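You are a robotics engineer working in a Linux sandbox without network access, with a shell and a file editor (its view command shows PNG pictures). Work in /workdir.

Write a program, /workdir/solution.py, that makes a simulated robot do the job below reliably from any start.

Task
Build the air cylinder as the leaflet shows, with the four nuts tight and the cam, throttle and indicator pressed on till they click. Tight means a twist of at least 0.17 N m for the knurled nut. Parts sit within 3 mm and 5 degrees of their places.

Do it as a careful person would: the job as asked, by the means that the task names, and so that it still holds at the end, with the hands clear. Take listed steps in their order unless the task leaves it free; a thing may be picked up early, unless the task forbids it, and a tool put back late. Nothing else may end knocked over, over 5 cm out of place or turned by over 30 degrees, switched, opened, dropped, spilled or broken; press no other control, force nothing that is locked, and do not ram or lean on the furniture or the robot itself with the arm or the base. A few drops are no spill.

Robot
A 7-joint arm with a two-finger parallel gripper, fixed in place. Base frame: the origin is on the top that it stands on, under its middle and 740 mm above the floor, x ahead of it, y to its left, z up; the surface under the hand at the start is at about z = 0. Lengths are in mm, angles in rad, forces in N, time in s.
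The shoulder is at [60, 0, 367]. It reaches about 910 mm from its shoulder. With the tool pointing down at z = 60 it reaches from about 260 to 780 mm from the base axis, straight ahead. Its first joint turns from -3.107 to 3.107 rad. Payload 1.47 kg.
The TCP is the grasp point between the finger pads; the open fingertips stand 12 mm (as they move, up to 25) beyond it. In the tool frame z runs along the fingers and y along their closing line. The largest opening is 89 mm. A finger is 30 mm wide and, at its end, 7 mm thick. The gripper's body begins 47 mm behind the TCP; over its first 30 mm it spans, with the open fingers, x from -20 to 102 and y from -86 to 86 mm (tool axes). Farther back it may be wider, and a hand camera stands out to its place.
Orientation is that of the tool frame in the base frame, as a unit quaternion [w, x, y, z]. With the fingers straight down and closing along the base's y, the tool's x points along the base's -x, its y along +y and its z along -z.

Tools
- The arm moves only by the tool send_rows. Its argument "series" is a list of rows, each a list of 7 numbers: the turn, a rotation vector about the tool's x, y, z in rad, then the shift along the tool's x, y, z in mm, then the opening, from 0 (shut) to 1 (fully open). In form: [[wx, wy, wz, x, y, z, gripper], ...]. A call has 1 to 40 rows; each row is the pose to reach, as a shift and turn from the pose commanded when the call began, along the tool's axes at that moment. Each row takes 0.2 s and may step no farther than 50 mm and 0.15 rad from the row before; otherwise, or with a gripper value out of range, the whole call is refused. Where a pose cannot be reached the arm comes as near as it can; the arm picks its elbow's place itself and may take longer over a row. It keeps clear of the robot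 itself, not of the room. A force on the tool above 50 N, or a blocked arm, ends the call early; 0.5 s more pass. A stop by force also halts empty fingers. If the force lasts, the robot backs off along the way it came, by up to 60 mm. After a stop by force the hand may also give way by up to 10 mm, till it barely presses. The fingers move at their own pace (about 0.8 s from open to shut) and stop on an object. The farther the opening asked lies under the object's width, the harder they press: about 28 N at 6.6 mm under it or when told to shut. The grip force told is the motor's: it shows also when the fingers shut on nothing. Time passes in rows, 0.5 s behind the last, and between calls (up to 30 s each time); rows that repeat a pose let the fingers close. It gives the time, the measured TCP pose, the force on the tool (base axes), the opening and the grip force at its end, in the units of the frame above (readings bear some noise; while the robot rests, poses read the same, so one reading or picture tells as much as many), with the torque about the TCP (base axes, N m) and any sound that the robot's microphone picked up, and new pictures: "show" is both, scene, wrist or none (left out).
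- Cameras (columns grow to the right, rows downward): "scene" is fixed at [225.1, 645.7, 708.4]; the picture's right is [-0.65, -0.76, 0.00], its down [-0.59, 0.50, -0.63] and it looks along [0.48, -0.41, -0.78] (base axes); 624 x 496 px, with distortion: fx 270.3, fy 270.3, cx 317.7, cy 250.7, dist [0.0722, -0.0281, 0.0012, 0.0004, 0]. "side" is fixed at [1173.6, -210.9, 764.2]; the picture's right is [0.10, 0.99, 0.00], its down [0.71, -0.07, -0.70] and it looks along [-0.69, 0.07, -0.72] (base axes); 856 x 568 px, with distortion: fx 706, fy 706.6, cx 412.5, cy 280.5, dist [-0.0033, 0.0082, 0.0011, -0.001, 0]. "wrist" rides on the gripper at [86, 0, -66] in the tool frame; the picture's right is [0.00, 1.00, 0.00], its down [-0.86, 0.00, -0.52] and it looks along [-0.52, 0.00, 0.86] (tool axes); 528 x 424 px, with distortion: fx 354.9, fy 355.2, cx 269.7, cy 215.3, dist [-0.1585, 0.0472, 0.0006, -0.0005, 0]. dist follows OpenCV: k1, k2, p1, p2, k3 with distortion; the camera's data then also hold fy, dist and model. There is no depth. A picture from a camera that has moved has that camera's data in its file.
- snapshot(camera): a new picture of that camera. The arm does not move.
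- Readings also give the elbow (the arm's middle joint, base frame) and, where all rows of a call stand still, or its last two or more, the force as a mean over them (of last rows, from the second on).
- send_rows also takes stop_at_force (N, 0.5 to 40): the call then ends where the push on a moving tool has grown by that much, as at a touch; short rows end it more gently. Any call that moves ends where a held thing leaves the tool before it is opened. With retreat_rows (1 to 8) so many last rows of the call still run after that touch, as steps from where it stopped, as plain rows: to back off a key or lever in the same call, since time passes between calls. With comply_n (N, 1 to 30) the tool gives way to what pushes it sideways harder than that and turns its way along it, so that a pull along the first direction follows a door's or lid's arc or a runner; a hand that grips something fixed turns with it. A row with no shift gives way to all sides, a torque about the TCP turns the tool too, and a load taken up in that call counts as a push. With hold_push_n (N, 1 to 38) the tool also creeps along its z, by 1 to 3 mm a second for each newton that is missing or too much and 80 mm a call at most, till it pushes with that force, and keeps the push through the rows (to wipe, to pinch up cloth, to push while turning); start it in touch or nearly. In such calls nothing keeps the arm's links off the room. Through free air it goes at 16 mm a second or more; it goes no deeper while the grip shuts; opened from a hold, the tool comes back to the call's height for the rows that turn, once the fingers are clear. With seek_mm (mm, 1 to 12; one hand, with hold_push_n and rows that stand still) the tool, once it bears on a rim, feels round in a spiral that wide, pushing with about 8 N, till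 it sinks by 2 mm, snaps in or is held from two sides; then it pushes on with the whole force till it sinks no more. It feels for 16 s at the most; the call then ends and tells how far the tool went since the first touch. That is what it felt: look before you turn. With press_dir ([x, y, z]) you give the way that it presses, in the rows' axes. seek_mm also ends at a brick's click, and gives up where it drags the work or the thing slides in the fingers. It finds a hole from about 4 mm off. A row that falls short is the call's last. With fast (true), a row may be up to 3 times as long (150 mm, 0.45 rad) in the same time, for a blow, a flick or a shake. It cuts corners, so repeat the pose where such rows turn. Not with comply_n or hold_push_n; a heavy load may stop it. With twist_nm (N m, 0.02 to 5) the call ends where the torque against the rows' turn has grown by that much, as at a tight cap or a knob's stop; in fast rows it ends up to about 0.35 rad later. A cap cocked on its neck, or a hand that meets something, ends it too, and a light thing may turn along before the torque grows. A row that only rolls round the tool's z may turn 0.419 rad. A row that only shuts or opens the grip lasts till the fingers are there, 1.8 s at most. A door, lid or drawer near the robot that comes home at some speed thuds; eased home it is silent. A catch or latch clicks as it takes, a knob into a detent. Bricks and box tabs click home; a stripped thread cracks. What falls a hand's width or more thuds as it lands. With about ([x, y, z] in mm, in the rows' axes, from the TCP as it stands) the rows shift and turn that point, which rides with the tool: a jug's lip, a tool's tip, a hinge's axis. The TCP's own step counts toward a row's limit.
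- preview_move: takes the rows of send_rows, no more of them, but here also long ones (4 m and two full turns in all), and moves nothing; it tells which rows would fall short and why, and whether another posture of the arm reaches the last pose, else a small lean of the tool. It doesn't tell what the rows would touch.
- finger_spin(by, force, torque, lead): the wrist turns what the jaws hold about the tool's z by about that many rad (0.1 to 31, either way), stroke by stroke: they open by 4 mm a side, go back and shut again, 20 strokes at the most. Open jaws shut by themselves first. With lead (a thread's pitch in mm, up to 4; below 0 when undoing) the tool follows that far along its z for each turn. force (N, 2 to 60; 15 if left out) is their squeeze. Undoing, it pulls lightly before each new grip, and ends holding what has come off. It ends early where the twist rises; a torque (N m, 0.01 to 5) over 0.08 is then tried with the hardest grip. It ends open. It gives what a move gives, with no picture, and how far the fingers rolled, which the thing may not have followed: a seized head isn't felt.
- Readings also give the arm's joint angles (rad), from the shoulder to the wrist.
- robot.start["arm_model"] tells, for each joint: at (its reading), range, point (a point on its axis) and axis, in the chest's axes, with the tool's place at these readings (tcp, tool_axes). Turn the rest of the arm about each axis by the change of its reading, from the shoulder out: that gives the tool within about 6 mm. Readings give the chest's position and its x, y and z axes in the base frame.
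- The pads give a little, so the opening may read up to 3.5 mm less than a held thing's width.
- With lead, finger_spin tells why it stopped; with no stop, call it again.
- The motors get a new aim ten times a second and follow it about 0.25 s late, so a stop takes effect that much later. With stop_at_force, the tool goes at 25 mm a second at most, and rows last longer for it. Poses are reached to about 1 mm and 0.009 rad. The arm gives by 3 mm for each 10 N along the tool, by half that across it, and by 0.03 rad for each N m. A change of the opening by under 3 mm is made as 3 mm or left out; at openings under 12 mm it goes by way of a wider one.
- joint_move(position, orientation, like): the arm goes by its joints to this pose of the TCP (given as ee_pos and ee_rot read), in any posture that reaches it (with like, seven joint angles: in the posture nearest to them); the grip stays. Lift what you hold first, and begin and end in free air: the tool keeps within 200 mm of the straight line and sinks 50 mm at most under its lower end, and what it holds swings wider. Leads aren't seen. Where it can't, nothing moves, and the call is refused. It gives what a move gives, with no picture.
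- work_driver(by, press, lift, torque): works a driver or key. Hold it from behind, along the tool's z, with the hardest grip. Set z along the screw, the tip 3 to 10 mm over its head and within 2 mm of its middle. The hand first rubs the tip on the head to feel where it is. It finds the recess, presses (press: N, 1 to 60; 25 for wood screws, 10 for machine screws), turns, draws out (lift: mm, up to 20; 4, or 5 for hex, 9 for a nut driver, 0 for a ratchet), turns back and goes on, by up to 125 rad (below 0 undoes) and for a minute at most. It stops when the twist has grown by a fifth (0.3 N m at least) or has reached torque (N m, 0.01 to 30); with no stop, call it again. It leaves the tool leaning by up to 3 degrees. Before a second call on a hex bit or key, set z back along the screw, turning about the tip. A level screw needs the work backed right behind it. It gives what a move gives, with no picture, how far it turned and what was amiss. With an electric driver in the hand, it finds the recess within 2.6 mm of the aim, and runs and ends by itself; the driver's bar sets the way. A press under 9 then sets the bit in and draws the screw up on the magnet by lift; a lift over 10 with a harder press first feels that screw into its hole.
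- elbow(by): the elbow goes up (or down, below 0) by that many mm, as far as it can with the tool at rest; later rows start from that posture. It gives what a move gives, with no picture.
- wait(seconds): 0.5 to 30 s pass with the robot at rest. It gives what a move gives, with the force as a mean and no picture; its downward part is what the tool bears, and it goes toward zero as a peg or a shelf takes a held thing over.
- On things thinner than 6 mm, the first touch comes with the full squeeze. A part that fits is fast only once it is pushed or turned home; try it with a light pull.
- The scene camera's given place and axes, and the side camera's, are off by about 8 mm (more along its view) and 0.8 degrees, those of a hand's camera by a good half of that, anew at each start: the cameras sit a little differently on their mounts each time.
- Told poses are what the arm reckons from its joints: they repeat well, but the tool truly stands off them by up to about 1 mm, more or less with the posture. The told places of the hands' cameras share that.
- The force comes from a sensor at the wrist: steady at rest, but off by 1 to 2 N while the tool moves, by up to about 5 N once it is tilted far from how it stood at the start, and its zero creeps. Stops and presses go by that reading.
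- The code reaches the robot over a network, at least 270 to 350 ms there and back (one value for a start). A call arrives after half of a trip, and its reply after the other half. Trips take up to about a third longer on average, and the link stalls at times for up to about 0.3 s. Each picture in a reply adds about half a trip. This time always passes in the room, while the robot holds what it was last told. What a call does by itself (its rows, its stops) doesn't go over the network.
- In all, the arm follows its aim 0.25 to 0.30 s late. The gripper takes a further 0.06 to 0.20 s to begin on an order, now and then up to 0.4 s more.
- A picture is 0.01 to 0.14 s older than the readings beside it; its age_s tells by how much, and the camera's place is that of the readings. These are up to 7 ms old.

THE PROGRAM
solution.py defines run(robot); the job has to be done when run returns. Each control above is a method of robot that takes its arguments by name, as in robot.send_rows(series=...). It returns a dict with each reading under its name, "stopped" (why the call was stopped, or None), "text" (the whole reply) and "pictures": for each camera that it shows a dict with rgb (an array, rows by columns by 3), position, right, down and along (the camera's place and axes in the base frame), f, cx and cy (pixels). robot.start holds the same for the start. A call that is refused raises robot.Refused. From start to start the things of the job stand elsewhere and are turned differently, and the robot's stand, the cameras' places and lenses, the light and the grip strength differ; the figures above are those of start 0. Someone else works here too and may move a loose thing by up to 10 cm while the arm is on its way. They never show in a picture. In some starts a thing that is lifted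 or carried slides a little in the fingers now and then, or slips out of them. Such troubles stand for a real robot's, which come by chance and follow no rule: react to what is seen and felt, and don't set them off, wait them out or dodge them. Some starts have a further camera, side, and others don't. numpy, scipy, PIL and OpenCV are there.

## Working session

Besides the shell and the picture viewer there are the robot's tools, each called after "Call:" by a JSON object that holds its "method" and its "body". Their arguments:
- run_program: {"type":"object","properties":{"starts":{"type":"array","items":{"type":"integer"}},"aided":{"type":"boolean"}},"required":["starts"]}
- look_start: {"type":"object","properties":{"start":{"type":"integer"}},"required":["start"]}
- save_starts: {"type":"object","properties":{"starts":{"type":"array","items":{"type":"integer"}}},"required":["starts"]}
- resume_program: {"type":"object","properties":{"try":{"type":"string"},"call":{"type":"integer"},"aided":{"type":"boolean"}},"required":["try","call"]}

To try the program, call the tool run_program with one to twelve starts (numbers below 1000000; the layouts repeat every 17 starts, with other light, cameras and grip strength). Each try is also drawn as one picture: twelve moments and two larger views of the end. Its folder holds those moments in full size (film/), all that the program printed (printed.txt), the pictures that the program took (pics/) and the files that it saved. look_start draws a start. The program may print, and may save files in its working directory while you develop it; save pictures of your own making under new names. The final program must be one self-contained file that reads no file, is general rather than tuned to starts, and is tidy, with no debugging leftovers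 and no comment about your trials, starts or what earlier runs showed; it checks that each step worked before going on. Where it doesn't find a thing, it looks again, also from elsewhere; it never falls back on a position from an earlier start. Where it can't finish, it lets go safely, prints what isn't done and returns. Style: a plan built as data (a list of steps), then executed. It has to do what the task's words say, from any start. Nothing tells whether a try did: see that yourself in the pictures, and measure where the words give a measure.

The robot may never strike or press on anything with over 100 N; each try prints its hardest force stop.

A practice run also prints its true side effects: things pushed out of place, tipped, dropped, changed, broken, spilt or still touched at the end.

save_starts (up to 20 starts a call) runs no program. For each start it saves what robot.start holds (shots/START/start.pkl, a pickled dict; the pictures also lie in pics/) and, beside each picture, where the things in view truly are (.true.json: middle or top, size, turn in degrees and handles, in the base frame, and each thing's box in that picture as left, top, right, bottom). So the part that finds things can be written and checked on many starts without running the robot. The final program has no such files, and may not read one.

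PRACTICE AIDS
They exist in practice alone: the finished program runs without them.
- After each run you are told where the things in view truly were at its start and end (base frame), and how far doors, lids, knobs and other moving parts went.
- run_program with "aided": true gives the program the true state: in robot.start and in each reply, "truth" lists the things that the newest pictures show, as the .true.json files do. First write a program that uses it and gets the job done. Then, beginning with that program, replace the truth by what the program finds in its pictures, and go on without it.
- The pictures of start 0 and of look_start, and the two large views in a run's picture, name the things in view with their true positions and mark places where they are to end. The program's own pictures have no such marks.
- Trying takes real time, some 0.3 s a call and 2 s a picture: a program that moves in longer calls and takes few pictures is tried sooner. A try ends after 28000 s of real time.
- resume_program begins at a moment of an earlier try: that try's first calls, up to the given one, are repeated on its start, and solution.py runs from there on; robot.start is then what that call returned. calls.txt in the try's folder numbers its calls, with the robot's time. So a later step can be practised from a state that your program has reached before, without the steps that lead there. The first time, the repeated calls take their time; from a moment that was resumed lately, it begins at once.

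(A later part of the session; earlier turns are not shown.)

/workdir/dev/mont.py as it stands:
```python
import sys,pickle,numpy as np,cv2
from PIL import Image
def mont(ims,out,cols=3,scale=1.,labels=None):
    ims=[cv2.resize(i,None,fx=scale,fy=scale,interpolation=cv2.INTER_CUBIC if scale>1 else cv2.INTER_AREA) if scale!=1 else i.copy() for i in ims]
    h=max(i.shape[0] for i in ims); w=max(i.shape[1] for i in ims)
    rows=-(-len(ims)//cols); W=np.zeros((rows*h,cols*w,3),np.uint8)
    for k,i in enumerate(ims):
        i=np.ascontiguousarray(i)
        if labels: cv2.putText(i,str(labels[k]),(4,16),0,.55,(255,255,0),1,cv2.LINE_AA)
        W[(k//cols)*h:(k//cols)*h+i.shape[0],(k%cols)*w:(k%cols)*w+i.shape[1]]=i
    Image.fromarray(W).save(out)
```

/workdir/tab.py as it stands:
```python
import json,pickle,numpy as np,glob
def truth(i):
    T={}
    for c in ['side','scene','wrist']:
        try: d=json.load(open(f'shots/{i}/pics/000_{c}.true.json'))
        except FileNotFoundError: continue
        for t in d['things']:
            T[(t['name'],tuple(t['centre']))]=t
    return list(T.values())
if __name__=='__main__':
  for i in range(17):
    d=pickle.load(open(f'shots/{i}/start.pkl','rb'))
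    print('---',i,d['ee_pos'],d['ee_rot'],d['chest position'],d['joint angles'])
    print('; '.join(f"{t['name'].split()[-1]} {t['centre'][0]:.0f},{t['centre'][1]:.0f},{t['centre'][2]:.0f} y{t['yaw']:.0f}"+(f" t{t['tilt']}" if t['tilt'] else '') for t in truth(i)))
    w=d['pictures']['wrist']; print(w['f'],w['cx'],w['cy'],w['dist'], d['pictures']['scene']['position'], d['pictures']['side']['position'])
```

```bash
cd /workdir && cat src/p3_view.py src/p4_find.py src/p5_arm.py
```

```text
# ---------------------------------------------------------------- pictures

TOLD_MOUNT = frame((86, 0, -66), squared_up([(0, 1, 0), (-0.8557, 0, -0.5175), (-0.5175, 0, 0.8557)]))


def told_tool(picture):
    axes = squared_up([picture["right"], picture["down"], picture["along"]])
    return frame(picture["position"], axes) @ inverse(TOLD_MOUNT)


class View:
    """A picture of the wrist camera, with the pose of the tool that it was taken from."""

    def __init__(self, picture, tool, gap):
        self.rgb, self.tool, self.gap = picture["rgb"], tool, gap
        self.lens = np.array([[picture["f"], 0, picture["cx"]], [0, picture["fy"], picture["cy"]], [0, 0, 1]])
        self.dist = np.array(picture["dist"], float)
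        self.image = cv2.GaussianBlur(self.rgb.astype(np.float32), (0, 0), 0.6)
        self.fingers = Shape(boxes=finger_boxes(gap, fingertips(gap)))
        self.mount = TOLD_MOUNT

    @property
    def camera(self):
        return self.tool @ self.mount

    def pixels(self, points):
        """Where points in the camera's frame show."""
        x, y = (points[:, :2] / np.maximum(points[:, 2:], 1)).T
        k1, k2, p1, p2, k3 = self.dist
        r = np.minimum(x * x + y * y, 2)
        gain = 1 + r * (k1 + r * (k2 + r * k3))
        return np.c_[x * gain + 2 * p1 * x * y + p2 * (r + 2 * x * x),
                     y * gain + 2 * p2 * x * y + p1 * (r + 2 * y * y)] @ self.lens[:2, :2] + self.lens[:2, 2]

    def project(self, points):
        return self.pixels(apply(inverse(self.camera), points))

    def sees(self, points):
        """Which points are in the picture and not behind a finger."""
        local = apply(inverse(self.camera), points)
        u, v = self.pixels(local).T
        rows, columns = self.rgb.shape[:2]
        return ((local[:, 2] > 20) & (u > 3) & (u < columns - 4) & (v > 3) & (v < rows - 4)
                & ~self.fingers.hides(self.mount[:3, 3], apply(self.mount, local), 0.7))

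    def onto(self, pixels, z):
        """Where the rays through these pixels meet the level z."""
        flat = cv2.undistortPoints(np.reshape(pixels, (-1, 1, 2)).astype(float), self.lens, self.dist)[:, 0]
        rays, eye = np.c_[flat, np.ones(len(flat))] @ self.camera[:3, :3].T, self.camera[:3, 3]
        return eye + rays * ((z - eye[2]) / np.minimum(rays[:, 2], -0.05))[:, None]

    def outline(self, shape, pose):
        """The pixels of a shape's edge points."""
        local = inverse(self.camera) @ pose
        return self.pixels(apply(local, shape.edges(inverse(local)[:3, 3])))

    def find_edges(self, shape, pose, reach, others=()):
        """Look across each edge of a shape for the nearest strong change of colour."""
        eye = self.camera[:3, 3]
        own_eye = apply(inverse(pose), eye)
        own = shape.edges(own_eye)
        points = apply(pose, own)
        seen = self.sees(points) & ~shape.hides(own_eye, own, -0.3)
        for other, place in others:
            seen &= ~other.hides(apply(inverse(place), eye), apply(inverse(place), points), 0.3)
        at = self.project(points)
        along = self.project(apply(pose, own + 0.1 * shape.tangents)) - at
        along /= np.linalg.norm(along, axis=1, keepdims=True) + 1e-9
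        across = along[:, ::-1] * (1, -1)
        steps = np.arange(-reach - 1, reach + 1.01, 0.25)
        grid = at[:, None] + across[:, None] * steps[:, None]
        profile = np.mean([cv2.remap(self.image, (grid + k * along[:, None]).astype(np.float32), None,
                                     cv2.INTER_CUBIC, borderMode=cv2.BORDER_REPLICATE) for k in (-1, 0, 1)], 0)
        slope = np.linalg.norm(profile[:, 4:] - profile[:, :-4], axis=2)
        before, here, after, steps = slope[:, :-2], slope[:, 1:-1], slope[:, 2:], steps[3:-3]
        merit = here * ((here >= before) & (here > after)) * np.exp(-(steps / reach) ** 2)
        best = np.arange(len(at)), merit.argmax(1)
        bend = np.minimum(before[best] - 2 * here[best] + after[best], -1e-6)
        offset = steps[best[1]] + np.clip(0.125 * (before[best] - after[best]) / bend, -0.25, 0.25)
        weight = seen * (merit[best] > 0) * np.clip((here[best] - 2.5) / 8, 0, 1)
        return at + across * offset[:, None], across, weight, seen


@dataclass
class Fit:
    x: np.ndarray
    match: float            # share of the visible edge points that lie on an edge of the picture
    count: int              # visible edge points


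def fit(sightings, guess, spread, reaches=(6, 4, 2.5, 1.5), others=()):
    """Adjust x till the shapes of sightings(x), each (view, shape, pose), lie on the pictures' edges."""
    x = guess = np.array(guess, float)
    stiffness = np.diag(0.25 / np.square(spread))
    nudges = np.diag(np.minimum(spread, 1) * 1e-3)
    for reach in reaches:
        found = [view.find_edges(shape, pose, reach, others) for view, shape, pose in sightings(x)]
        target, across, weight, seen = (np.concatenate(column) for column in zip(*found))

        def misses(at):
            drawn = np.vstack([view.outline(shape, pose) for view, shape, pose in sightings(at)])
            return ((drawn - target) * across).sum(1)

        miss = misses(x)
        slopes = np.column_stack([(misses(x + nudge) - miss) / nudge.sum() for nudge in nudges])
        step = np.zeros(len(x))
        for scale in np.maximum(0.6 * reach * 0.8 ** np.arange(10), 0.4):
            trust = weight / (1 + ((miss + slopes @ step) / scale) ** 2) ** 2
            step = -np.linalg.solve(slopes.T @ (slopes * trust[:, None]) + stiffness,
                                    slopes.T @ (trust * miss) + stiffness @ (x - guess))
        x = x + step
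    close = np.abs(miss + slopes @ step) < 0.7
    return Fit(x, float((weight * close).sum() / max(seen.sum(), 1)), int(seen.sum()))


# ---------------------------------------------------------------- finding things

def nudged(kind, pose, x):
    """A pose shifted along the table and turned about the thing's middle."""
    middle = frame(apply(pose, UP * kind.height / 2))
    return middle @ planar(*x) @ inverse(middle) @ pose


def rested(kind, pose):
    """The nearest pose in which a part rests on the table."""
    tilt = math.radians(min(kind.tilts, key=lambda degrees: abs(math.radians(degrees) - tilt_of(pose))))
    yaw = heading(pose[:3, 2] if math.sin(tilt) > 0.2 else pose[:3, 0] * math.cos(tilt))
    return kind.resting(apply(pose, UP * kind.height / 2) * (1, 1, 0), yaw, tilt)


def refine(kind, pose, views, spread):
    """Fit a resting part's place and turn to pictures."""
    turns = kind.shape.boxes.size or math.sin(tilt_of(pose)) > 0.2
    return fit(lambda x: [(view, kind.shape, nudged(kind, pose, x)) for view in views], (0, 0, 0),
               (spread, spread, spread / 30 if turns else 1e-4), (2.5 * spread, 1.5 * spread, 2, 1.5))


def centred(held):
    """A part's pose in the tool's frame once the jaws have lined it up between them."""
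    station = held[:3, 3] + held[:3, 2] * ((18 * UP - held[:3, 3]) @ held[:3, 2])
    axis = unit(held[:3, 2] * (1, 0, 1))
    foot = station * (1, 0, 1) - axis * ((station - held[:3, 3]) @ held[:3, 2])
    return frame(foot, np.column_stack([np.cross((0, 1, 0), axis), (0, 1, 0), axis]))


# ---------------------------------------------------------------- the arm

class Trouble(Exception):
    """A step did not go as it should."""


class Kinematics:
    """Foretells the arm's posture; like the arm itself, it turns the joints as little as it can."""

    LINK = np.vstack([circle(0, 0, -58 * math.cos(a), 58 * math.sin(a), 10) for a in (0.3, 0.9, QUARTER)])

    def __init__(self, start):
        model, chest = start["arm_model"], np.array(start["chest position"])
        self.zero, self.limits = np.array(model["at"]), np.array(model["range"]) + (0.07, -0.07)
        self.limits[3, 0] = 0.55  # short of a straight elbow
        self.points = np.array(model["point"]) + chest
        self.axes = np.array([unit(axis) for axis in model["axis"]])
        self.tool = frame(model["tcp"] + chest, squared_up(model["tool_axes"]))
        self.shoulder = self.points[1] * (1, 1, 0)

    def forward(self, joints):
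        """The tool's pose, and a point and the axis of each joint."""
        turn, shift, points, axes = np.eye(3), np.zeros(3), [], []
        for point, axis, angle in zip(self.points, self.axes, joints - self.zero):
            points.append(turn @ point + shift)
            axes.append(turn @ axis)
            turn = turn @ cv2.Rodrigues(axis * angle)[0]
            shift = points[-1] - turn @ point
        return frame(shift, turn) @ self.tool, np.array(points), np.array(axes)

    def solve(self, pose, joints=None):
        """Joint angles for a pose, near the given ones or with the elbow up; None if out of reach."""
        if joints is None:
            swing = heading(apply(pose, -247 * UP) - self.shoulder)
            joints = np.array([swing, 0.3, 0, 1.7, 0, 1.2, wrap(swing - yaw_and_pitch(pose)[0])])
        for _ in range(25):
            joints = np.clip(joints, *self.limits.T)
            tool, points, axes = self.forward(joints)
            miss = np.r_[pose[:3, 3] - tool[:3, 3], 300 * cv2.Rodrigues(pose[:3, :3] @ tool[:3, :3].T)[0][:, 0]]
            if np.abs(miss).max() < 0.3:
                return joints
            slopes = np.c_[np.cross(axes, tool[:3, 3] - points), 300 * axes].T
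            step = slopes.T @ np.linalg.solve(slopes @ slopes.T + 20 * np.eye(6), miss)
            joints = joints + step * min(1, 0.5 / np.abs(step).max())
        return None

    def forearm(self, joints):
        """Points on the underside of the forearm and the wrist."""
        _, points, axes = self.forward(joints)
        middles = [points[5] - axes[4] * back for back in range(0, 300, 40)] + [points[6] - axes[6] * 97]
        return (np.array(middles)[:, None] + self.LINK).reshape(-1, 3)

    def polar(self, pose):
        """A hand pose as radius, azimuth, height, yaw from the azimuth, and pitch."""
        yaw, pitch = yaw_and_pitch(pose)
        azimuth = heading(pose[:3, 3] - self.shoulder)
        return np.array([apart(pose[:3, 3], self.shoulder), azimuth, pose[2, 3], wrap(yaw - azimuth), pitch])

    def from_polar(self, polar):
        radius, azimuth, height, roll, pitch = polar
        return hand_pose(self.shoulder + radius * toward(azimuth) + height * UP, azimuth + roll, pitch)


class Arm:
    """Moves to poses in the base frame, and keeps the latest readings."""

    def __init__(self, robot):
        self.robot = robot
        self.kinematics = Kinematics(robot.start)
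        self.mount = TOLD_MOUNT
        self.camera_offsets = []
        self.sounds = []
        self.opening = MAX_GAP
        self.read(robot.start)
        self.aim = self.pose

    def read(self, reply):
        w, x, y, z = reply["ee_rot"]
        self.pose = frame(reply["ee_pos"], Rotation.from_quat([x, y, z, w]).as_matrix())
        self.joints = np.array(reply["joint angles"])
        self.force = np.array(reply.get("mean force", reply["force"]))
        self.torque = reply["moment"][2]
        self.gap = reply["finger_gap"]
        self.stopped = reply["stopped"]
        self.sounds.append(reply.get("heard") or "")

    def follow(self, poses, opening=None, **options):
        """Pass through poses, one a row. True if nothing stopped the arm."""
        if opening is not None:
            self.opening = min(opening, MAX_GAP)
        for first in range(0, len(poses), 40):
            steps = [inverse(self.aim) @ pose for pose in poses[first:first + 40]]
            rows = [[*rotvec(step).tolist(), *step[:3, 3].tolist(), self.opening / MAX_GAP] for step in steps]
            self.read(self.robot.send_rows(series=rows, **options))
            aim = self.aim @ steps[-1]
            aim = frame(aim[:3, 3], rotvec(aim))
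            miss = inverse(aim) @ self.pose
            if self.stopped or np.linalg.norm(miss[:3, 3]) > 8 or np.linalg.norm(rotvec(miss)) > 0.08:
                self.aim = self.pose
                return False
            free = np.linalg.norm(self.force) < 2.5
            self.aim = blend(aim, self.pose, 0.3) if free else aim
        return True

    def go(self, pose, step=30.0, rest=0, **options):
        """Go straight to a pose."""
        way = inverse(self.aim) @ pose
        count = math.ceil(max(np.linalg.norm(way[:3, 3]) / step, np.linalg.norm(rotvec(way)) / 0.12, 1))
        return self.follow([blend(self.aim, pose, k / count) for k in range(1, count + 1)] + [pose] * rest, **options)

    def roll(self, angle, step=0.4, **options):
        """Turn about the tool's own axis; a positive angle drives a right-hand thread in."""
        angles = np.linspace(0, angle, math.ceil(abs(angle) / step) + 1)
        return self.follow([self.aim @ planar(0, 0, a) for a in angles], **options)

    def jaws(self, opening):
        self.follow([self.aim] * 2, opening)

    def lift_elbow(self):
        if abs(self.joints[2]) > 0.3:
            self.read(self.robot.elbow(by=300))

    def look(self):
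        picture = self.robot.snapshot(camera="wrist")["pictures"]["wrist"]
        tool = told_tool(picture)
        self.camera_offsets.append(self.pose[:3, 3] - tool[:3, 3])
        view = View(picture, shifted(tool, np.median(self.camera_offsets, axis=0)), self.gap)
        view.mount = self.mount
        return view
```

```bash
cd /workdir && cat src/p6_plan.py
```

```text
# ---------------------------------------------------------------- the table

class Terrain:
    """The height of what stands at each place of the table, all things widened by a margin."""

    CORNER, SIZE = np.array([-300, -1100]), (2200, 1500)

    def __init__(self, solids, margin):
        self.heights = np.zeros(self.SIZE, np.int16)
        hulls = [apply(pose, hull) for shape, pose in solids for hull in shape.hulls]
        for hull in sorted(hulls, key=lambda points: points[:, 2].max()):
            outline = cv2.convexHull(np.rint(hull[:, :2] - self.CORNER).astype(np.int32))
            top = round(hull[:, 2].max())
            cv2.fillConvexPoly(self.heights, outline, top)
            cv2.polylines(self.heights, [outline], True, top, 2 * margin)

    def height(self, points):
        x, y = np.clip(np.rint(points[:, :2] - self.CORNER).astype(int), 0, np.array(self.SIZE[::-1]) - 1).T
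        return self.heights[y, x]

    def depth(self, points):
        """How far the points would have to rise to be clear of everything."""
        return float((self.height(points) - points[:, 2]).max())


@dataclass(eq=False)
class Thing:
    name: str
    pose: np.ndarray

    @property
    def kind(self):
        return KINDS[self.name]

    @property
    def middle(self):
        return apply(self.pose, UP * self.kind.height / 2)


class Table:
    """What is known of the things on the table."""

    def __init__(self):
        self.fixtures = [(PEDESTAL, np.eye(4))]
        self.base = None
        self.built = []     # things with their poses in the frame of the base
        self.loose = []
        self.outline = None

    def assembly(self, base):
        return [(BASE, base)] + [(thing.kind.shape, base @ thing.pose) for thing in self.built]

    def solids(self, without=None, assembly=True, plate=True):
        solids = self.fixtures + [(thing.kind.shape, thing.pose) for thing in self.loose if thing is not without]
        if assembly and self.base is not None:
            solids += self.assembly(self.base)
        return solids + [(PLATE, np.eye(4))] * plate

    def inside(self, point):
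        """How far a point is from the table's edge."""
        return cv2.pointPolygonTest(self.outline, (float(point[0]), float(point[1])), True)


# ---------------------------------------------------------------- planning moves

PAD_DEPTH = 12          # how far behind the fingertips a part is held, where there is room
SPARE_OPENING = 16
MAX_ROLL = 2.85         # of the hand's yaw from its azimuth


@dataclass(frozen=True)
class Move:
    """One handling of a part: the hand comes down to entry, takes the part at pick and lets it go at place."""
    pick: np.ndarray
    entry: np.ndarray
    width: float
    opening: float
    held: np.ndarray        # the part's pose in the tool's frame
    place: np.ndarray = None
    final: bool = False

    def points(self, kind):
        """Points on the hand and on the part in it."""
        return np.vstack([hand_points(self.width), apply(self.held, kind.shape.corners)])


def way_in(pick, points):
    """The pose from which the hand gets to pick past the stand's plate, or None."""
    low, high = (PLATE.boxes[0] + (-5, 5)).T
    for back in (0, 25, 50):
        entry = pick @ frame((0, 0, -back))
        way = [blend(pick, entry, k / 4) for k in range(4)] + [raised(entry, rise) for rise in range(0, 110, 12)]
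        swept = np.vstack([apply(pose, points) for pose in way])
        if not ((swept > low) & (swept < high)).all(1).any():
            return entry
    return None


def placing(held, foot, yaw, lean=0.0):
    """The hand's pose that brings the held part's foot to a place, its axis leaning towards yaw."""
    hand = hand_pose((0, 0, 0), yaw, wrap(math.atan2(held[0, 2], -held[2, 2]) - lean))
    return shifted(hand, foot - (hand @ held)[:3, 3])


class Planner:
    """Finds grasps, places and routes that the arm can reach without touching anything."""

    def __init__(self, arm, table):
        self.arm, self.table, self.kinematics = arm, table, arm.kinematics

    def posture(self, pose, terrain, joints=None):
        """The joint angles at a pose, if it is in reach with the forearm clear."""
        joints = self.kinematics.solve(pose, joints)
        if joints is None or abs(joints[4]) > 2.3 or terrain.depth(self.kinematics.forearm(joints)) > -5:
            return None
        return joints

    def reachable(self, pose, terrain):
        """Whether the hand can come down to a pose from above."""
        joints = self.posture(pose, terrain) if abs(self.kinematics.polar(pose)[3]) < MAX_ROLL else None
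        return joints is not None and self.posture(raised(pose, 80), terrain, joints) is not None

    def trace(self, poses, joints, terrain):
        """The joint angles after passing through poses, or None if the arm cannot follow them."""
        for pose in poses:
            before, joints = joints, self.posture(pose, terrain, joints)
            if joints is None or np.abs(joints - before).max() > 0.7:
                return None
        return joints

    def course(self, stations, points, floor, step, terrain):
        """Poses that swing from station to station, no higher than it takes to clear the terrain."""
        def spaced(knots, length, angle):
            r, azimuth, z, roll, pitch = np.diff(knots, axis=0).T
            way = np.sqrt(r ** 2 + z ** 2 + (azimuth * np.maximum(knots[1:, 0], knots[:-1, 0])) ** 2)
            ends = np.r_[0, np.cumsum(np.maximum(way / length, np.hypot(azimuth + roll, pitch) / angle) + 1e-6)]
            at = np.linspace(0, ends[-1], math.ceil(ends[-1]) + 1)
            return np.column_stack([np.interp(at, ends, column) for column in knots.T])

        knots = [stations[0]]
        for a, b in itertools.pairwise(stations):
            leg = spaced(np.array([a, b]) * (1, 1, 0, 1, 1), 15, 0.08)
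            leg[-1, 2] = b[2]
            knots.extend(leg[1:])
        knots = np.array(knots)
        heights = []
        for knot in knots:
            there = apply(self.kinematics.from_polar(knot), points)
            heights.append(knot[2] + max(terrain.depth(there) + 15, floor - there[:, 2].min(), 0))
        far = np.abs(np.subtract.outer(range(len(knots)), range(len(knots))))
        knots[:, 2] = np.max(np.array(heights) - 25 * np.maximum(far - 1, 0), axis=1)
        return [self.kinematics.from_polar(knot) for knot in spaced(np.vstack([stations[0], knots]), step, 0.13)[1:]]

    def route(self, start, joints, goal, points, carried=None):
        """Poses from start to goal or to above it, and the joint angles at the end; None if there is no way."""
        terrain = Terrain(self.table.solids(without=carried), 18)
        floor, step = (25, 18) if carried else (100, 40)
        first, last = self.kinematics.polar(start), self.kinematics.polar(goal)
        out, back = (np.array([np.clip(r, 450, 560), azimuth, max(z, 260), roll, 0])
                     for r, azimuth, z, roll, _ in (first, last))
        for between in ([], [out], [back], [out, back]):
            poses = self.course([first, *between, last], points, floor, step, terrain)
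            end = self.trace(poses, joints, terrain)
            if end is not None:
                return poses, end
        return None

    def viewpoint(self, target, distance, attitudes):
        """A route to the first of the attitudes (roll, pitch) from which the camera can look at a point."""
        terrain = Terrain(self.table.solids(), 18)
        for roll, pitch in attitudes:
            hand = hand_pose((0, 0, 0), heading(target - self.kinematics.shoulder) + roll, pitch)
            pose = shifted(hand, target - apply(hand @ TOLD_MOUNT, UP * distance))
            if terrain.depth(apply(pose, hand_points(MAX_GAP))) < -15 and self.reachable(pose, terrain):
                route = self.route(self.arm.aim, self.arm.joints, pose, hand_points(MAX_GAP))
                if route:
                    return route[0]
        return None

    def pressing(self, top):
        """The pose at which the tips of the shut fingers stand on a point of the assembly."""
        terrain = Terrain(self.table.solids(), 4)
        azimuth = heading(top - self.kinematics.shoulder)
        for pitch, roll in itertools.product((0, -0.12, 0.12), sorted(np.arange(-2.6, 2.7, 0.2), key=abs)):
            hand = hand_pose((0, 0, 0), azimuth + roll, pitch)
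            pose = shifted(hand, top - apply(hand, UP * fingertips(0)))
            if terrain.depth(apply(raised(pose, 4), hand_points(0))) < 0 and self.reachable(pose, terrain):
                return pose
        raise Trouble("there is no room to press")

    def arrival(self, start, joints, stops, points, carried=None):
        """The joint angles after a route and the way down through stops, or None if the arm cannot get there."""
        route = self.route(start, joints, raised(stops[0], 30), points, carried)
        if route is None:
            return None
        down = [blend(route[0][-1], stops[0], k / 4) for k in range(1, 4)] + stops
        return self.trace(down, route[1], Terrain(self.table.solids(without=carried, assembly=False), 5))

    def grasp(self, part, grip, yaw, pitch, skew, terrain, depth=None):
        """The grasp with this attitude, as deep as the terrain allows or as deep as asked; None if there is no room."""
        along = part.kind.height * abs(math.sin(skew))
        opening = min(round(grip.width + SPARE_OPENING + along), MAX_GAP)
        tip = fingertips(grip.width)
        hand = hand_pose((0, 0, 0), yaw + skew, pitch)
        corner = apply(hand, (-15 * np.clip(pitch / 0.3, -1, 1), 0, tip))
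        inward = apply(hand, (0, 0, tip - (depth or PAD_DEPTH))) - corner
        station = apply(part.pose, UP * grip.station)
        for contact in [inward[2]] if depth else np.arange(inward[2], 4.5, -1.0):
            pick = shifted(hand, station - corner - inward * contact / inward[2])
            short = terrain.depth(apply(pick, hand_points(opening, grip.width))) + 1.5
            if short <= 0:
                entry = way_in(pick, hand_points(opening, grip.width))
                lined_up = frame(station) @ planar(0, 0, skew) @ frame(-station) @ part.pose
                return None if entry is None else Move(pick, entry, grip.width, opening, inverse(pick) @ lined_up)
            if contact - short < 4.5:
                break
        return None

    def attitudes(self, part, final):
        """The grips, yaws, pitches and skews that a part may be taken with, the plainest first."""
        azimuth, options = self.kinematics.polar(part.pose)[1], []
        lying = math.sin(tilt_of(part.pose)) > 0.2
        best_pitch = 1.0 if lying and final else 0.0
        for rank, grip in enumerate(part.kind.grips):
            if lying:
                ways = [(heading(part.pose[:3, 2]) + turn, skew) for turn in (0, math.pi)
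                        for skew in (0, 0.3, -0.3, 0.6, -0.6) if not (skew and (final or grip.square))]
            elif grip.square:
                ways = [(heading(part.pose[:3, 0]) + k * QUARTER, 0) for k in range(4)]
            else:
                ways = [(azimuth + roll, 0) for roll in np.linspace(-2.7, 2.7, 19)]
            for (yaw, skew), pitch in itertools.product(ways, np.radians(np.arange(-45, 91, 7.5))):
                cost = abs(pitch - best_pitch) + 0.25 * abs(wrap(yaw - azimuth)) + 2 * abs(skew) + rank * (0.1 if lying else 0.5)
                options.append((cost, grip, yaw, pitch, skew))
        return [option[1:] for option in sorted(options, key=lambda option: option[0])]

    def grasps(self, part, final=False):
        """The reachable grasps of a part."""
        terrain = Terrain(self.table.solids(plate=False), 3)
        from_above = final and part.kind.tips is not None
        for grip, yaw, pitch, skew in self.attitudes(part, final):
            if from_above:
                if pitch or grip is not part.kind.grips[0] or tilt_of(part.pose) > 0.2:
                    continue
                move = self.grasp(part, Grip(part.kind.tips + 5, grip.width), yaw, 0, 0, terrain, depth=5)
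            else:
                move = self.grasp(part, grip, yaw, pitch, skew, terrain)
            if move and self.reachable(move.entry, terrain) and self.posture(move.pick, terrain) is not None:
                yield move

    def seatings(self, part, move, step):
        """The poses from which the hand can set the held part in its place."""
        base = self.table.base
        foot = apply(base, (*step.at, step.release))
        if part.kind.tips is None:
            terrain = Terrain(self.table.solids(without=part), 2)
            yaws = heading(-base[:3, 1]) + np.array(sorted(np.arange(-12, 12) * math.pi / 12, key=abs))
        else:  # the upright hand passes between the rods
            terrain = Terrain(self.table.solids(without=part, assembly=False), 5)
            azimuth = self.kinematics.polar(base)[1]
            yaws = sorted(heading(base[:3, 0]) + np.arange(4) * QUARTER, key=lambda yaw: abs(wrap(yaw - azimuth)))
        for yaw in yaws:
            place = placing(move.held, foot, yaw)
            points = apply(place, hand_points(move.width + 8, move.width))
            if terrain.depth(points) < 0 and self.reachable(place, terrain):
                yield place

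    def free_spots(self, part):
        """Clear places well within reach, the nearest to the part and the base first."""
        terrain = Terrain(self.table.solids(without=part), 62)
        spots = np.array([self.kinematics.shoulder + radius * toward(azimuth)
                          for radius in range(380, 690, 30) for azimuth in np.arange(-1.5, 1.5, 0.06)])
        spots = [spot for spot in spots[terrain.height(spots) == 0] if self.table.inside(spot) > 75]
        chosen = []
        for spot in sorted(spots, key=lambda spot: apart(spot, part.middle) + 0.5 * apart(spot, self.table.base[:3, 3])):
            if all(apart(spot, other) > 55 for other in chosen):
                chosen.append(spot)
        return chosen[:10]

    def restings(self, part, move, tilt, spots):
        """The poses from which the hand can leave the held part on the table at a tilt."""
        terrain = Terrain(self.table.solids(without=part), 8)
        for spot, roll, side in itertools.product(spots, sorted(np.arange(-2.5, 2.6, 0.5), key=abs), (1, -1)):
            yaw = heading(spot - self.kinematics.shoulder) + roll
            place = placing(move.held, part.kind.resting(spot, yaw, side * tilt)[:3, 3], yaw, side * tilt)
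            if ((tilt or side > 0) and terrain.depth(apply(place, hand_points(move.opening, move.width))) < -1
                    and self.reachable(place, terrain)):
                yield place

    def moves(self, part, step, tilt):
        """For each grasp, the poses that bring the part to its place or, given a tilt, to a free spot."""
        spots = None if tilt is None else self.free_spots(part)
        known = {}
        for move in self.grasps(part, final=tilt is None):
            hold = tuple(move.held[[0, 2], 2:].round(1).ravel())
            if hold not in known:
                known[hold] = self.seatings(part, move, step) if tilt is None else self.restings(part, move, tilt, spots)
            known[hold], places = itertools.tee(known[hold])
            yield replace(move, final=tilt is None), places

    def has_prospect(self, part, pose, step):
        """Whether a part that lay at this pose could be brought to its place, or stood upright."""
        before, part.pose = part.pose, pose
        options = self.moves(part, step, None if part.kind.tips is None else 0.0)
        prospect = any(next(places, None) is not None for _, places in options)
        part.pose = before
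        return prospect

    def next_move(self, part, step):
        """The best move towards a part's place: straight there, else stood upright or laid down to be taken anew."""
        lying = math.radians(min(part.kind.tilts, key=lambda tilt: abs(tilt - 90)))
        for tilt in (None, lying) if part.kind.tips is None else (None, 0.0, lying):
            for move, places in itertools.islice(self.moves(part, step, tilt), 40):
                joints = None
                for place in itertools.islice(places, 25 if tilt else 6):
                    if joints is None:
                        joints = self.arrival(self.arm.aim, self.arm.joints, [move.entry, move.pick], hand_points(MAX_GAP))
                        if joints is None:
                            break
                    if ((not tilt or self.has_prospect(part, place @ move.held, step))
                            and self.arrival(move.entry, joints, [place], move.points(part.kind), part) is not None):
                        return replace(move, place=place)
        raise Trouble(f"there is no way to take the {part.name}")
```

```bash
cd /workdir && cat src/p7_job.py
```

```text
# ---------------------------------------------------------------- the job

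class Lost(Trouble):
    """A part is no longer where it was taken to be."""


HANDLINGS = 9           # how often one part is taken up at the most
NUT_TIPS, NUT_OPENING, NUT_SWING = 124.5, 26.5, 2.6
NUT_RUN = 36.0          # a nut turns at least this far before it seats
TIGHT = 0.195           # 0.17 is asked for; the rest covers the sensor's noise
PROBES = [(0.0, 0.0)] + [tuple(ring * toward(math.tau * k / (6 * ring))[:2]) for ring in (1, 2, 3) for k in range(6 * ring)]


class Job:
    def __init__(self, robot):
        self.arm = Arm(robot)
        self.table = Table()
        self.planner = Planner(self.arm, self.table)
        self.part = self.move = None    # what the hand holds, and how

    # ---- moving

    def check(self, arrived=True):
        """After a move: the held part is still there and the arm got where it should."""
        if self.part and ("left the tool" in (self.arm.stopped or "") or self.arm.gap < self.move.width - 5):
            raise Lost(f"the {self.part.name} slipped out")
        if not arrived:
            raise Trouble(f"the arm did not get there: {self.arm.stopped or 'it fell short'}")

    def travel(self, goal, opening=None):
        """Go to a pose, or as near above it as is clear of things."""
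        points = self.move.points(self.part.kind) if self.part else hand_points(MAX_GAP)
        route = self.planner.route(self.arm.aim, self.arm.joints, goal, points, self.part)
        if route is None:
            raise Trouble("there is no clear way")
        self.check(self.arm.follow(route[0], opening))

    def feel(self, goal, force=5, step=5.0):
        """Go gently towards a pose. True if nothing was touched on the way."""
        free = self.arm.go(goal, step, rest=1, stop_at_force=force)
        self.check()
        return free

    def rise(self):
        """Lift the hand straight up till its fingers are above all that stands near."""
        points = apply(self.arm.aim, hand_points(MAX_GAP))
        depth = Terrain(self.table.solids(), 10).depth(points)
        self.check(self.arm.go(raised(self.arm.aim, np.clip(depth + 15, 20, 120)), 12))

    def settle(self):
        """Bring the arm from any posture to the middle, with the camera outwards and the elbow up."""
        arm = self.arm
        _, azimuth, height, roll, _ = arm.kinematics.polar(arm.aim)
        roll = min((roll + k * math.tau for k in (-1, 0, 1)), key=lambda turn: abs(turn + arm.joints[6]))
        arm.go(raised(arm.aim, 400 - height), opening=MAX_GAP)
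        start, end = arm.aim[:3, 3], np.array([660 if arm.joints[1] > 0 else 400, 0, 400])
        arm.follow([hand_pose(start + (end - start) * share, (azimuth + roll) * (1 - share))
                    for share in np.linspace(0, 1, 31)[1:]])
        arm.lift_elbow()
        arm.lift_elbow()

    # ---- looking

    def view_of(self, target, distance, attitudes):
        route = self.planner.viewpoint(np.asarray(target, float), distance, attitudes)
        if route is None or not self.arm.follow(route, MAX_GAP):
            return None
        return self.arm.look()

    def survey(self):
        """Look all round, find the base, calibrate the camera on it and take stock of the table."""
        self.settle()
        views = []
        for yaw in np.linspace(-2.7, 2.7, 7):
            self.check(self.arm.go(hand_pose((420, 0, 480), yaw, -0.12), 40))
            views.append(self.arm.look())
        self.find_fixtures(views)
        target = apply(self.table.base, (0, -15, 65))
        close = [self.view_of(target, distance, [(roll * share, pitch) for share in (1, 0.8, 0.6)])
                 for roll, pitch, distance in ((2.1, 0, 230), (0.7, -0.25, 230), (0, 0.4, 230), (-0.7, -0.25, 230), (-2.1, 0, 230))]
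        close = [view for view in close if view]
        self.calibrate(views, close)
        self.take_stock(views + close)

    def calibrate(self, far, close):
        base, sightings = self.table.base, []
        for view in close:
            fits = [fit(lambda x: [(view, BASE, base @ twist(x))], (dx, dy, 0, 0, 0, 0), (5, 5, 4, 0.01, 0.01, 0.02), (8, 5, 3, 2))
                    for dx in (-5, 0, 5) for dy in (-5, 0, 5)]
            best = max(fits, key=lambda found: found.match)
            sightings.append((view, inverse(view.camera) @ base @ twist(best.x)))
        marks = np.array([(0, 0, 30), (30, 30, 120), (-30, -30, 120), (30, -60, 40), (-50, 50, 0)])
        spread = np.array([5, 5, 8, 0.01, 0.01, 0.01, 20, 20, 0.1])

        def misses(x):
            return np.r_[np.ravel([apply(view.tool @ TOLD_MOUNT @ twist(x[:6]) @ seen, marks) - apply(base @ planar(*x[6:]), marks)
                                   for view, seen in sightings]), x / spread]

        def drawn(x):
            for view in far + close:
                view.mount = TOLD_MOUNT @ twist(x[:6])
            return [(view, BASE, base @ planar(*x[6:])) for view in far + close]

        rough = least_squares(misses, np.zeros(9), loss="soft_l1")
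        found = fit(drawn, rough.x, spread, (3, 2, 1.5))
        drawn(found.x)
        self.arm.mount, self.table.base = close[0].mount, base @ planar(*found.x[6:])
        note("calib", rough.x, np.sqrt((rough.fun ** 2).mean()), found)

    def track_base(self, view):
        """Correct the pose of the base, which stands loose, from a close view."""
        base = self.table.base
        shown = [(BASE, np.eye(4))] + [(CAP, thing.pose) for thing in self.table.built if thing.name == "cap"]
        hiding = self.table.assembly(base)[1:] + ([(self.part.kind.shape, view.tool @ self.move.held)] if self.part else [])
        found = fit(lambda x: [(view, shape, base @ planar(*x) @ pose) for shape, pose in shown],
                    (0, 0, 0), (2, 2, 0.02), (5, 3, 2, 1.5), hiding)
        note("base", found)
        if found.count > 60 and found.match > 0.35:
            self.table.base = base @ planar(*found.x)

    def track_held(self, view):
        """Correct the pose of the held part, which may have slid in the fingers."""
        kind, there = self.part.kind, view.tool @ self.move.held
        pivot = hand_pose(apply(view.tool, UP * (fingertips(self.move.width) - 6)), yaw_and_pitch(view.tool)[0])

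        def slid(x):
            return pivot @ frame(x[:3], (0, x[3], 0)) @ inverse(pivot) @ there

        fits = [fit(lambda x: [(view, kind.shape, slid(x))], (0, 0, drop, 0), (0.15, 0.5, 4, 0.05), (5, 3, 2, 1.5))
                for drop in (0, 4, 8)]
        found = max(fits, key=lambda one: one.match - 0.01 * abs(one.x[2]))
        note("held", found, [round(one.match, 2) for one in fits])
        if found.match > 0.3:
            x = found.x * (0, 1, abs(found.x[2]) > 1.2, abs(found.x[3]) > 0.035)
            self.move = replace(self.move, held=inverse(view.tool) @ slid(x))

    # ---- handling

    def take(self, part, move):
        """Pick a part up. False if it turned out to lie elsewhere, so that the move has to be planned anew."""
        arm = self.arm
        self.travel(raised(move.entry, 60), MAX_GAP)
        planned, view = part.pose, arm.look()
        self.spot(part, view)
        change = part.pose @ inverse(planned)
        if apart(apply(change, part.middle), part.middle) > 5 or np.linalg.norm(rotvec(change)) > 0.15:
            return False
        arm.jaws(move.opening)
        if not (self.feel(change @ move.entry) and (move.entry is move.pick or self.feel(change @ move.pick))):
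            self.back_out(move)
            raise Trouble(f"the hand met something on its way to the {part.name}")
        view = arm.look()
        found = refine(part.kind, part.pose, [view], 2.0)
        note("low", found.x, found.match)
        if found.match < 0.25 or np.hypot(*found.x[:2]) > 4:
            self.back_out(move)
            return False
        part.pose = nudged(part.kind, part.pose, found.x)
        held = centred(inverse(arm.pose) @ part.pose)
        note("H", held[:3, 3], move.held[:3, 3])
        arm.jaws(0)
        if abs(arm.gap - move.width + 1) > 3.5:
            arm.jaws(move.opening)
            self.back_out(move)
            raise Trouble(f"the jaws did not close on the {part.name}")
        self.part, self.move = part, replace(move, held=held, pick=change @ move.pick, entry=change @ move.entry)
        self.check(arm.go(raised(self.move.pick, 8), 8) and arm.go(raised(self.move.entry, 22), 8))
        self.track_held(arm.look())
        return True

    def back_out(self, move):
        self.arm.go(self.arm.aim @ inverse(move.pick) @ move.entry, 10)
        self.rise()

    def let_go(self):
        part, self.part = self.part, None
        part.pose = self.arm.pose @ self.move.held
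        self.arm.jaws(self.move.width + 12)
        return part

    def put_down(self, place):
        """Leave the held part on the table."""
        self.travel(raised(place, 20))
        self.feel(raised(place, 5))
        self.feel(raised(place, -2.5), 3, 1.5)
        part = self.let_go()
        part.pose = rested(part.kind, part.pose)
        self.rise()

    def insert(self, step):
        """Lower the held part into its place, feeling round for the way in where it catches."""
        arm, yaw = self.arm, yaw_and_pitch(self.move.place)[0] - heading(self.table.base[:3, 0])

        def at(height, offset=(0, 0)):
            base = self.table.base
            return placing(self.move.held, apply(base, (*np.add(step.at, offset), height)), heading(base[:3, 0]) + yaw)

        self.travel(at(step.entry + 20))
        self.feel(at(step.entry + 9))
        view = arm.look()
        self.track_held(view)
        self.track_base(view)
        level = step.entry
        for offset in PROBES:
            self.check(arm.go(at(level + 2.5, offset), 4, rest=1))
            zero = arm.force
            self.feel(at(step.release - 2, offset), 3.5, 2)
            level = (arm.pose @ self.move.held)[2, 3]
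            note("probe", np.round(offset, 1), apply(inverse(self.table.base), (arm.pose @ self.move.held)[:3, 3]),
                 (arm.force - zero) @ self.table.base[:3, :3])
            if level < step.release + 1.8:
                return
            self.check(arm.go(raised(arm.aim, 3), 4))
        self.check(arm.go(at(step.entry + 20), 5))
        raise Trouble(f"the {step.name} does not go in")

    # ---- fastening

    def mean_torque(self, count):
        readings = []
        for _ in range(count):
            self.arm.read(self.arm.robot.wait(seconds=0.5))
            readings.append(self.arm.torque)
        return np.mean(readings)

    def tighten(self, zero):
        """Turn the gripped nut on in small steps. True once it bears the twist that is asked for."""
        readings = []
        for _ in range(22):
            self.arm.roll(0.06)
            readings.append(self.arm.torque - zero)
            if readings[-1] > TIGHT - 0.02:
                twist_now = self.mean_torque(6) - zero
                note("twist", np.round(readings, 2), twist_now)
                if twist_now > TIGHT:
                    return True
            if len(readings) >= 6 and np.mean(readings[-6:]) < 0.05:
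                break
        note("loose", np.round(readings, 2))
        return False

    def screw(self, step):
        """Run the nut down in strokes and tighten it."""
        arm, width = self.arm, self.move.width
        middle = apply(self.table.base, (*step.at, NUT_TIPS + fingertips(width)))
        wound_back = hand_pose(middle, heading(middle - arm.kinematics.shoulder) + NUT_SWING)
        turned, zero = 0.0, None
        for _ in range(16):
            before = arm.kinematics.polar(arm.aim)[3]
            arm.roll(before + NUT_SWING, opening=0, twist_nm=0.2)
            seated = arm.stopped is not None
            after = arm.kinematics.polar(arm.aim)[3]
            turned += before - after
            note("stroke", round(turned, 1), arm.force, arm.torque, arm.gap, seated)
            self.check()
            arm.roll(after - NUT_SWING, opening=NUT_OPENING)
            arm.go(wound_back, 3)
            if seated or turned > NUT_RUN:
                zero = self.mean_torque(6) if zero is None else zero
                arm.jaws(0)
                if self.tighten(zero):
                    return
        raise Trouble("the nut does not get tight")

    def press(self, step, heard):
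        """Press a part home with the shut fingers, till it clicks."""
        arm = self.arm
        touch = self.planner.pressing(apply(self.table.base, (*step.at, step.home + KINDS[step.name].height)))
        self.travel(raised(touch, 15), 0)
        if self.feel(raised(touch, -4), 4, 2):
            self.rise()
            raise Lost(f"the {step.name} is not in its place")
        note("touch", arm.pose[2, 3] - touch[2, 3], arm.force)
        for force in (24, 32):
            arm.go(raised(arm.aim, -22), 1, stop_at_force=force)
            note("pressed", arm.pose[2, 3] - touch[2, 3], arm.force, [sound for sound in arm.sounds[heard:] if sound])
            arm.go(raised(touch, 1), 3)
            clicked = any("snap" in sound or "click" in sound for sound in arm.sounds[heard:])
            if clicked:
                break
        self.rise()
        if not clicked:
            note("NO CLICK")

    # ---- the steps of the plan

    def mount(self, step):
        """Bring the step's part one move nearer to its place. True once it is there and fast."""
        part = self.nearest(step.name)
        self.arm.lift_elbow()
        move = self.planner.next_move(part, step)
        note("move", step.name, self.arm.kinematics.polar(move.pick), self.arm.kinematics.polar(move.place), move.final)
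        if not self.take(part, move):
            return False
        if not move.final:
            self.put_down(move.place @ move.held @ inverse(self.move.held))
            return False
        self.insert(step)
        heard = len(self.arm.sounds) - 1
        if step.fastening == "screw":
            self.screw(step)
        self.let_go()
        self.table.loose.remove(part)
        self.table.built.append(Thing(step.name, planar(*step.at, 0, step.home)))
        self.rise()
        if step.fastening == "press":
            self.press(step, heard)
        note("in", self.arm.look() and None)
        return True

    def recover(self, trouble):
        """Get the hand free and clear after something went wrong."""
        if self.part and isinstance(trouble, Lost):
            part, self.part = self.part, None
            part.pose = self.arm.pose @ self.move.held
            self.arm.jaws(self.move.opening)
            self.rise()
            self.search(part)
        elif self.part:
            self.put_down(self.move.entry)
        else:
            self.rise()

    def perform(self, step):
        for _ in range(HANDLINGS):
            try:
                if self.mount(step):
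                    return
            except Trouble as trouble:
                note("TROUBLE", trouble)
                self.recover(trouble)
        raise Trouble(f"the {step.name} could not be fitted")


# ---------------------------------------------------------------- the plan

@dataclass(frozen=True)
class Step:
    """One panel of the leaflet; the heights are those of the part's foot."""
    name: str
    at: tuple           # in the frame of the base
    entry: float        # where it first meets the assembly
    release: float      # where the hand has done lowering it
    home: float
    fastening: str = None


PLAN = [
    Step("barrel", AXIS, 35, 30, 30),
    Step("piston", AXIS, 100, 35, 35),
    Step("sleeve", AXIS, 163, 97, 51),
    Step("spring", AXIS, 163, 78, 51),
    Step("cap", AXIS, 163, 95, 95),
    *(Step("nut", rod, ROD_TOP, 120, 114, "screw") for rod in RODS),
    Step("bush", AXIS, 163, 116, 116),
    Step("cam", AXIS, 163, 154, 153, "press"),
    Step("throttle", THROTTLE_PORT, PORT_TOP, 37, 33, "press"),
    Step("indicator", INDICATOR_PORT, PORT_TOP, 37, 33, "press"),
]
```

```bash
cd /workdir && cat dev/stub.py dev/h_rec.py dev/rv.py dev/tplan.py; ls runs shots
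```

```text
# ---- truth stand-ins for finding
def note(tag,*a):
    R=JOB.arm.robot; print(f'[{R.n} t={R.t:.0f} rt={_tm.time()-R.t0:.0f}]',tag,*a,flush=True)
def tname(t): return t['name'].split()[-1]
def tpose(t):
    k=KINDS[tname(t)]; tilt=math.radians(min(k.tilts,key=lambda d:abs(d-t['tilt'])))
    return k.resting((*t['centre'][:2],0),math.radians(t['yaw']),tilt)
def alltruth(job):
    T={}
    for e in job.arm.robot.log:
        if isinstance(e[2],dict):
            for t in e[2].get('truth',[]): T[tname(t)+(str(t['centre'][:2]) if tname(t)=='nut' else '')]=t
    return list(T.values())
def find_fixtures(self,views):
    for t in alltruth(self):
        x,y,_=t['centre']; P=planar(x,y,math.radians(t['yaw']))
        if tname(t)=='base': self.table.base=P@planar(1,13,.02)
        elif tname(t)=='leaflet': self.table.fixtures.append((LEAFLET,P@planar(0,-96)))
        else: self.table.loose.append(Thing(tname(t),tpose(t)))
    pts=np.array([t.middle[:2] for t in self.table.loose]); pts=np.vstack([pts+90*toward(a)[:2] for a in np.arange(8)*math.pi/4])
    self.table.outline=cv2.convexHull(pts.astype(np.float32))
def lasttruth(job):
    return next(e[2]['truth'] for e in job.arm.robot.log[::-1] if isinstance(e[2],dict) and e[0]=='snapshot')
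def cands(job,part):
    others=[t for t in job.table.loose if t is not part and t.name==part.name]
    return [t for t in lasttruth(job) if tname(t)==part.name and t['foot_top_z'][0]<20 and all(apart(t['centre'],o.middle)>8 for o in others)]
def spot(self,part,view):
    c=cands(self,part)
    if not c: note('not in view'); return self.search(part)
    t=min(c,key=lambda t:apart(t['centre'],part.middle))
    P=part.pose
    if apart(t['centre'],part.middle)>4 or abs(t['tilt']-math.degrees(tilt_of(P)))>10: note('MOVED',t); P=tpose(t)
    f=refine(part.kind,P,[view],3); note('seen',f); part.pose=nudged(part.kind,P,f.x)
def search(self,part):
    c=part.middle*(1,1,0)
    for d,at in((330,[(0,.5),(0,.2),(1,.2),(-1,.2)]),(330,[(1.5,.2),(1,.2),(0,0)]),(500,[(-1.5,.3),(0,.5),(0,0)])):
        v=self.view_of(c,d,at)
        if v and cands(self,part):
            t=min(cands(self,part),key=lambda t:apart(t['centre'],c)); note('FOUND',t); P=tpose(t)
            if t['tilt']>20:
                fs=[(refine(part.kind,Q,[v],3),Q) for Q in (part.kind.resting((*t['centre'][:2],0),a,tilt_of(P)) for a in np.arange(16)*math.tau/16)]
                f,Q=max(fs,key=lambda e:e[0].match); P=nudged(part.kind,Q,f.x); note('axis',math.degrees(heading(P[:3,2])),f)
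            part.pose=P; return
    raise Trouble('not found')
def nearest(self,name): return min((t for t in self.table.loose if t.name==name),key=lambda t:apart(t.middle,self.table.base[:3,3]))
Job.find_fixtures=find_fixtures; Job.take_stock=lambda s,v:None; Job.spot=spot; Job.search=search; Job.nearest=nearest
def run(robot):
    global JOB
    robot=Rec(robot)
    try:
        JOB=Job(robot); JOB.survey()
        for step in PLAN:
            JOB.perform(step); note('DONE',step.name,[(tname(t),t['centre'],t['tilt'],t['foot_top_z']) for t in lasttruth(JOB) if tname(t) in(step.name,'base') and t['centre'][2]>30])
        JOB.arm.go(raised(JOB.arm.aim,80))
    except BaseException: _tb.print_exc()
    robot.save()


# ---- development harness
import pickle as _pk, time as _tm, traceback as _tb
REPLAY = None
LIMIT_S, LIMIT_CALLS = 2700, 1500
class Watchdog(BaseException): pass
class Rec:
    def __init__(s, robot):
        s._r = robot; s.Refused = robot.Refused; s.start = robot.start; s.old = []; s.t0 = _tm.time(); s.n = 0; s.t = 0
        if REPLAY:
            old = _pk.load(open(f'/workdir/runs/{REPLAY[0]}/rec.pkl', 'rb')); k = 0
            for e in old:
                if isinstance(e[2], dict):
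                    for p in e[2].get('pictures', {}).values():
                        if 'png' in p: p['rgb'] = cv2.imdecode(np.frombuffer(p['png'], np.uint8), 1)
                s.old.append(e)
                if len(s.old) > 1 and isinstance(e[2], dict): k += 1
                if k == REPLAY[1]: break
            s.start = s.old.pop(0)[2]
        s.log = [('start', {}, s.start)]
    def __getattr__(s, name):
        def call(**kw):
            if _tm.time() - s.t0 > LIMIT_S or s.n > LIMIT_CALLS: raise Watchdog()
            if s.old:
                was, kw0, o = s.old.pop(0)
                assert was == name, f'replay differs at {s.n + 1}: {was} vs {name}'
                if isinstance(o, str):
                    s.log.append((name, kw0, o)); raise s.Refused(o)
                kw = kw0
            else:
                try: o = getattr(s._r, name)(**kw)
                except s.Refused as e:
                    s.log.append((name, kw, 'REFUSED ' + str(e))); raise
            s.n += 1; s.t = o.get('t', s.t); s.log.append((name, kw, o)); return o
        return call
    def save(s):
        for _, _, o in s.log:
            if isinstance(o, dict):
                for p in o.get('pictures', {}).values():
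                    if not isinstance(p['rgb'], bytes): p['png'] = p.get('png') or cv2.imencode('.png', p['rgb'])[1].tobytes(); p['rgb'] = b''
        _pk.dump(s.log, open('rec.pkl', 'wb'))
np.set_printoptions(precision=2, suppress=True, linewidth=200)
import sys,pickle,cv2,numpy as np
sys.path.insert(0,'/workdir/dev')
from mont import mont
def load(run): return pickle.load(open(f'/workdir/runs/{run}/rec.pkl','rb'))
def pic(o,cam='wrist'):
    p=dict(o['pictures'][cam])
    if 'png' in p: p['rgb']=cv2.imdecode(np.frombuffer(p['png'],np.uint8),1)
    return p
if __name__=='__main__':
    import glob
    run=glob.glob(f'/workdir/runs/{sys.argv[1]}*')[0].split('/')[-1]
    L=load(run); ks=[int(k) for k in sys.argv[2].split(',')]
    cols=int(sys.argv[3]) if len(sys.argv)>3 else 3
    sc=float(sys.argv[4]) if len(sys.argv)>4 else 1
    mont([pic(L[k][2])['rgb'] for k in ks],'/workdir/v/m.png',cols,sc,ks)
import sys,pickle,time,json
sys.path.insert(0,'/workdir')
exec(''.join(open(f'/workdir/src/{n}.py').read() for n in('p1_geom','p2_shape','p3_view','p5_arm','p6_plan')))
from tab import truth
np.set_printoptions(precision=2,suppress=True,linewidth=200)
@dataclass
class Step: name:str; at:tuple; release:float
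STEPS=[Step('barrel',AXIS,30),Step('piston',AXIS,35),Step('sleeve',AXIS,95),Step('spring',AXIS,76),Step('cap',AXIS,95)]+[Step('nut',r,120) for r in RODS]+[Step('bush',AXIS,116),Step('cam',AXIS,154),Step('throttle',THROTTLE_PORT,35),Step('indicator',INDICATOR_PORT,35)]
LEAF={8:(419,-250,180),12:(223,-363,135),13:(207,-513,138),16:(200,-480,135)}
class R: pass
def setup(s):
    r=R(); r.start=pickle.load(open(f'/workdir/shots/{s}/start.pkl','rb')); arm=Arm(r); tb=Table()
    arm.aim=hand_pose((420,0,400),0); arm.joints=arm.kinematics.solve(arm.aim)
    T=truth(s); lf=LEAF.get(s)
    for t in T:
        n=t['name'].split()[-1]; x,y,_=t['centre']; yaw=math.radians(t['yaw'])
        if n=='base': tb.base=planar(x,y,yaw)@planar(0,15)
        elif n=='leaflet': lf=(x,y,t['yaw'])
        else: tb.loose.append(Thing(n,KINDS[n].resting((x,y,0),yaw,math.radians(t['tilt']))))
    tb.fixtures.append((LEAFLET,planar(lf[0],lf[1],math.radians(lf[2]))@planar(0,-96)))
    pts=np.array([t.middle[:2] for t in tb.loose]); pts=np.vstack([pts+100*toward(a)[:2] for a in np.arange(8)*math.pi/4])
    tb.outline=cv2.convexHull(pts.astype(np.float32))
    return arm,tb,Planner(arm,tb)
def do(arm,tb,pl,part,st):
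    out=[]
    for k in range(5):
        t0=time.time()
        try: m=pl.next_move(part,st)
        except Trouble: out.append(f'FAIL at {part.middle} tilt {tilt_of(part.pose):.2f} ({time.time()-t0:.1f}s)'); break
        a,b=arm.kinematics.polar(m.pick),arm.kinematics.polar(m.place)
        out.append(f'[r{a[0]:.0f} psi{a[3]:.1f} p{math.degrees(a[4]):.0f} w{m.width} o{m.opening} e{np.linalg.norm(m.entry-m.pick):.0f} -> r{b[0]:.0f} psi{b[3]:.1f} p{math.degrees(b[4]):.0f} {time.time()-t0:.1f}s]')
        arm.aim=raised(m.place,50); arm.joints=arm.kinematics.solve(arm.aim,arm.kinematics.solve(m.place)); part.pose=m.place@m.held
        if m.final: break
    return out
if __name__=='__main__':
  for s in map(int,sys.argv[1:]):
    arm,tb,pl=setup(s); print('---',s)
    for st in STEPS:
        part=next(t for t in tb.loose if t.name==st.name); out=do(arm,tb,pl,part,st)
        if len(out)>1 or ' p0 ' not in out[0]: print('  ',st.name,*out)
        tb.loose.remove(part); tb.built.append(Thing(st.name,planar(*st.at,0,{'sleeve':51,'spring':51,'nut':114}.get(st.name,st.release))))
runs:
002_start3
003_start9
004_start3
005_start2
006_start3
007_start3
008_start3
009_start3
010_start3
011_start1
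012_start0
012_start1
012_start13
012_start16
013_start1
013_start13
014_start18
014_start30
014_start35
014_start47
014_start52
015_start30

shots:
0
1
10
11
12
13
14
15
16
2
3
4
5
6
7
8
9
```

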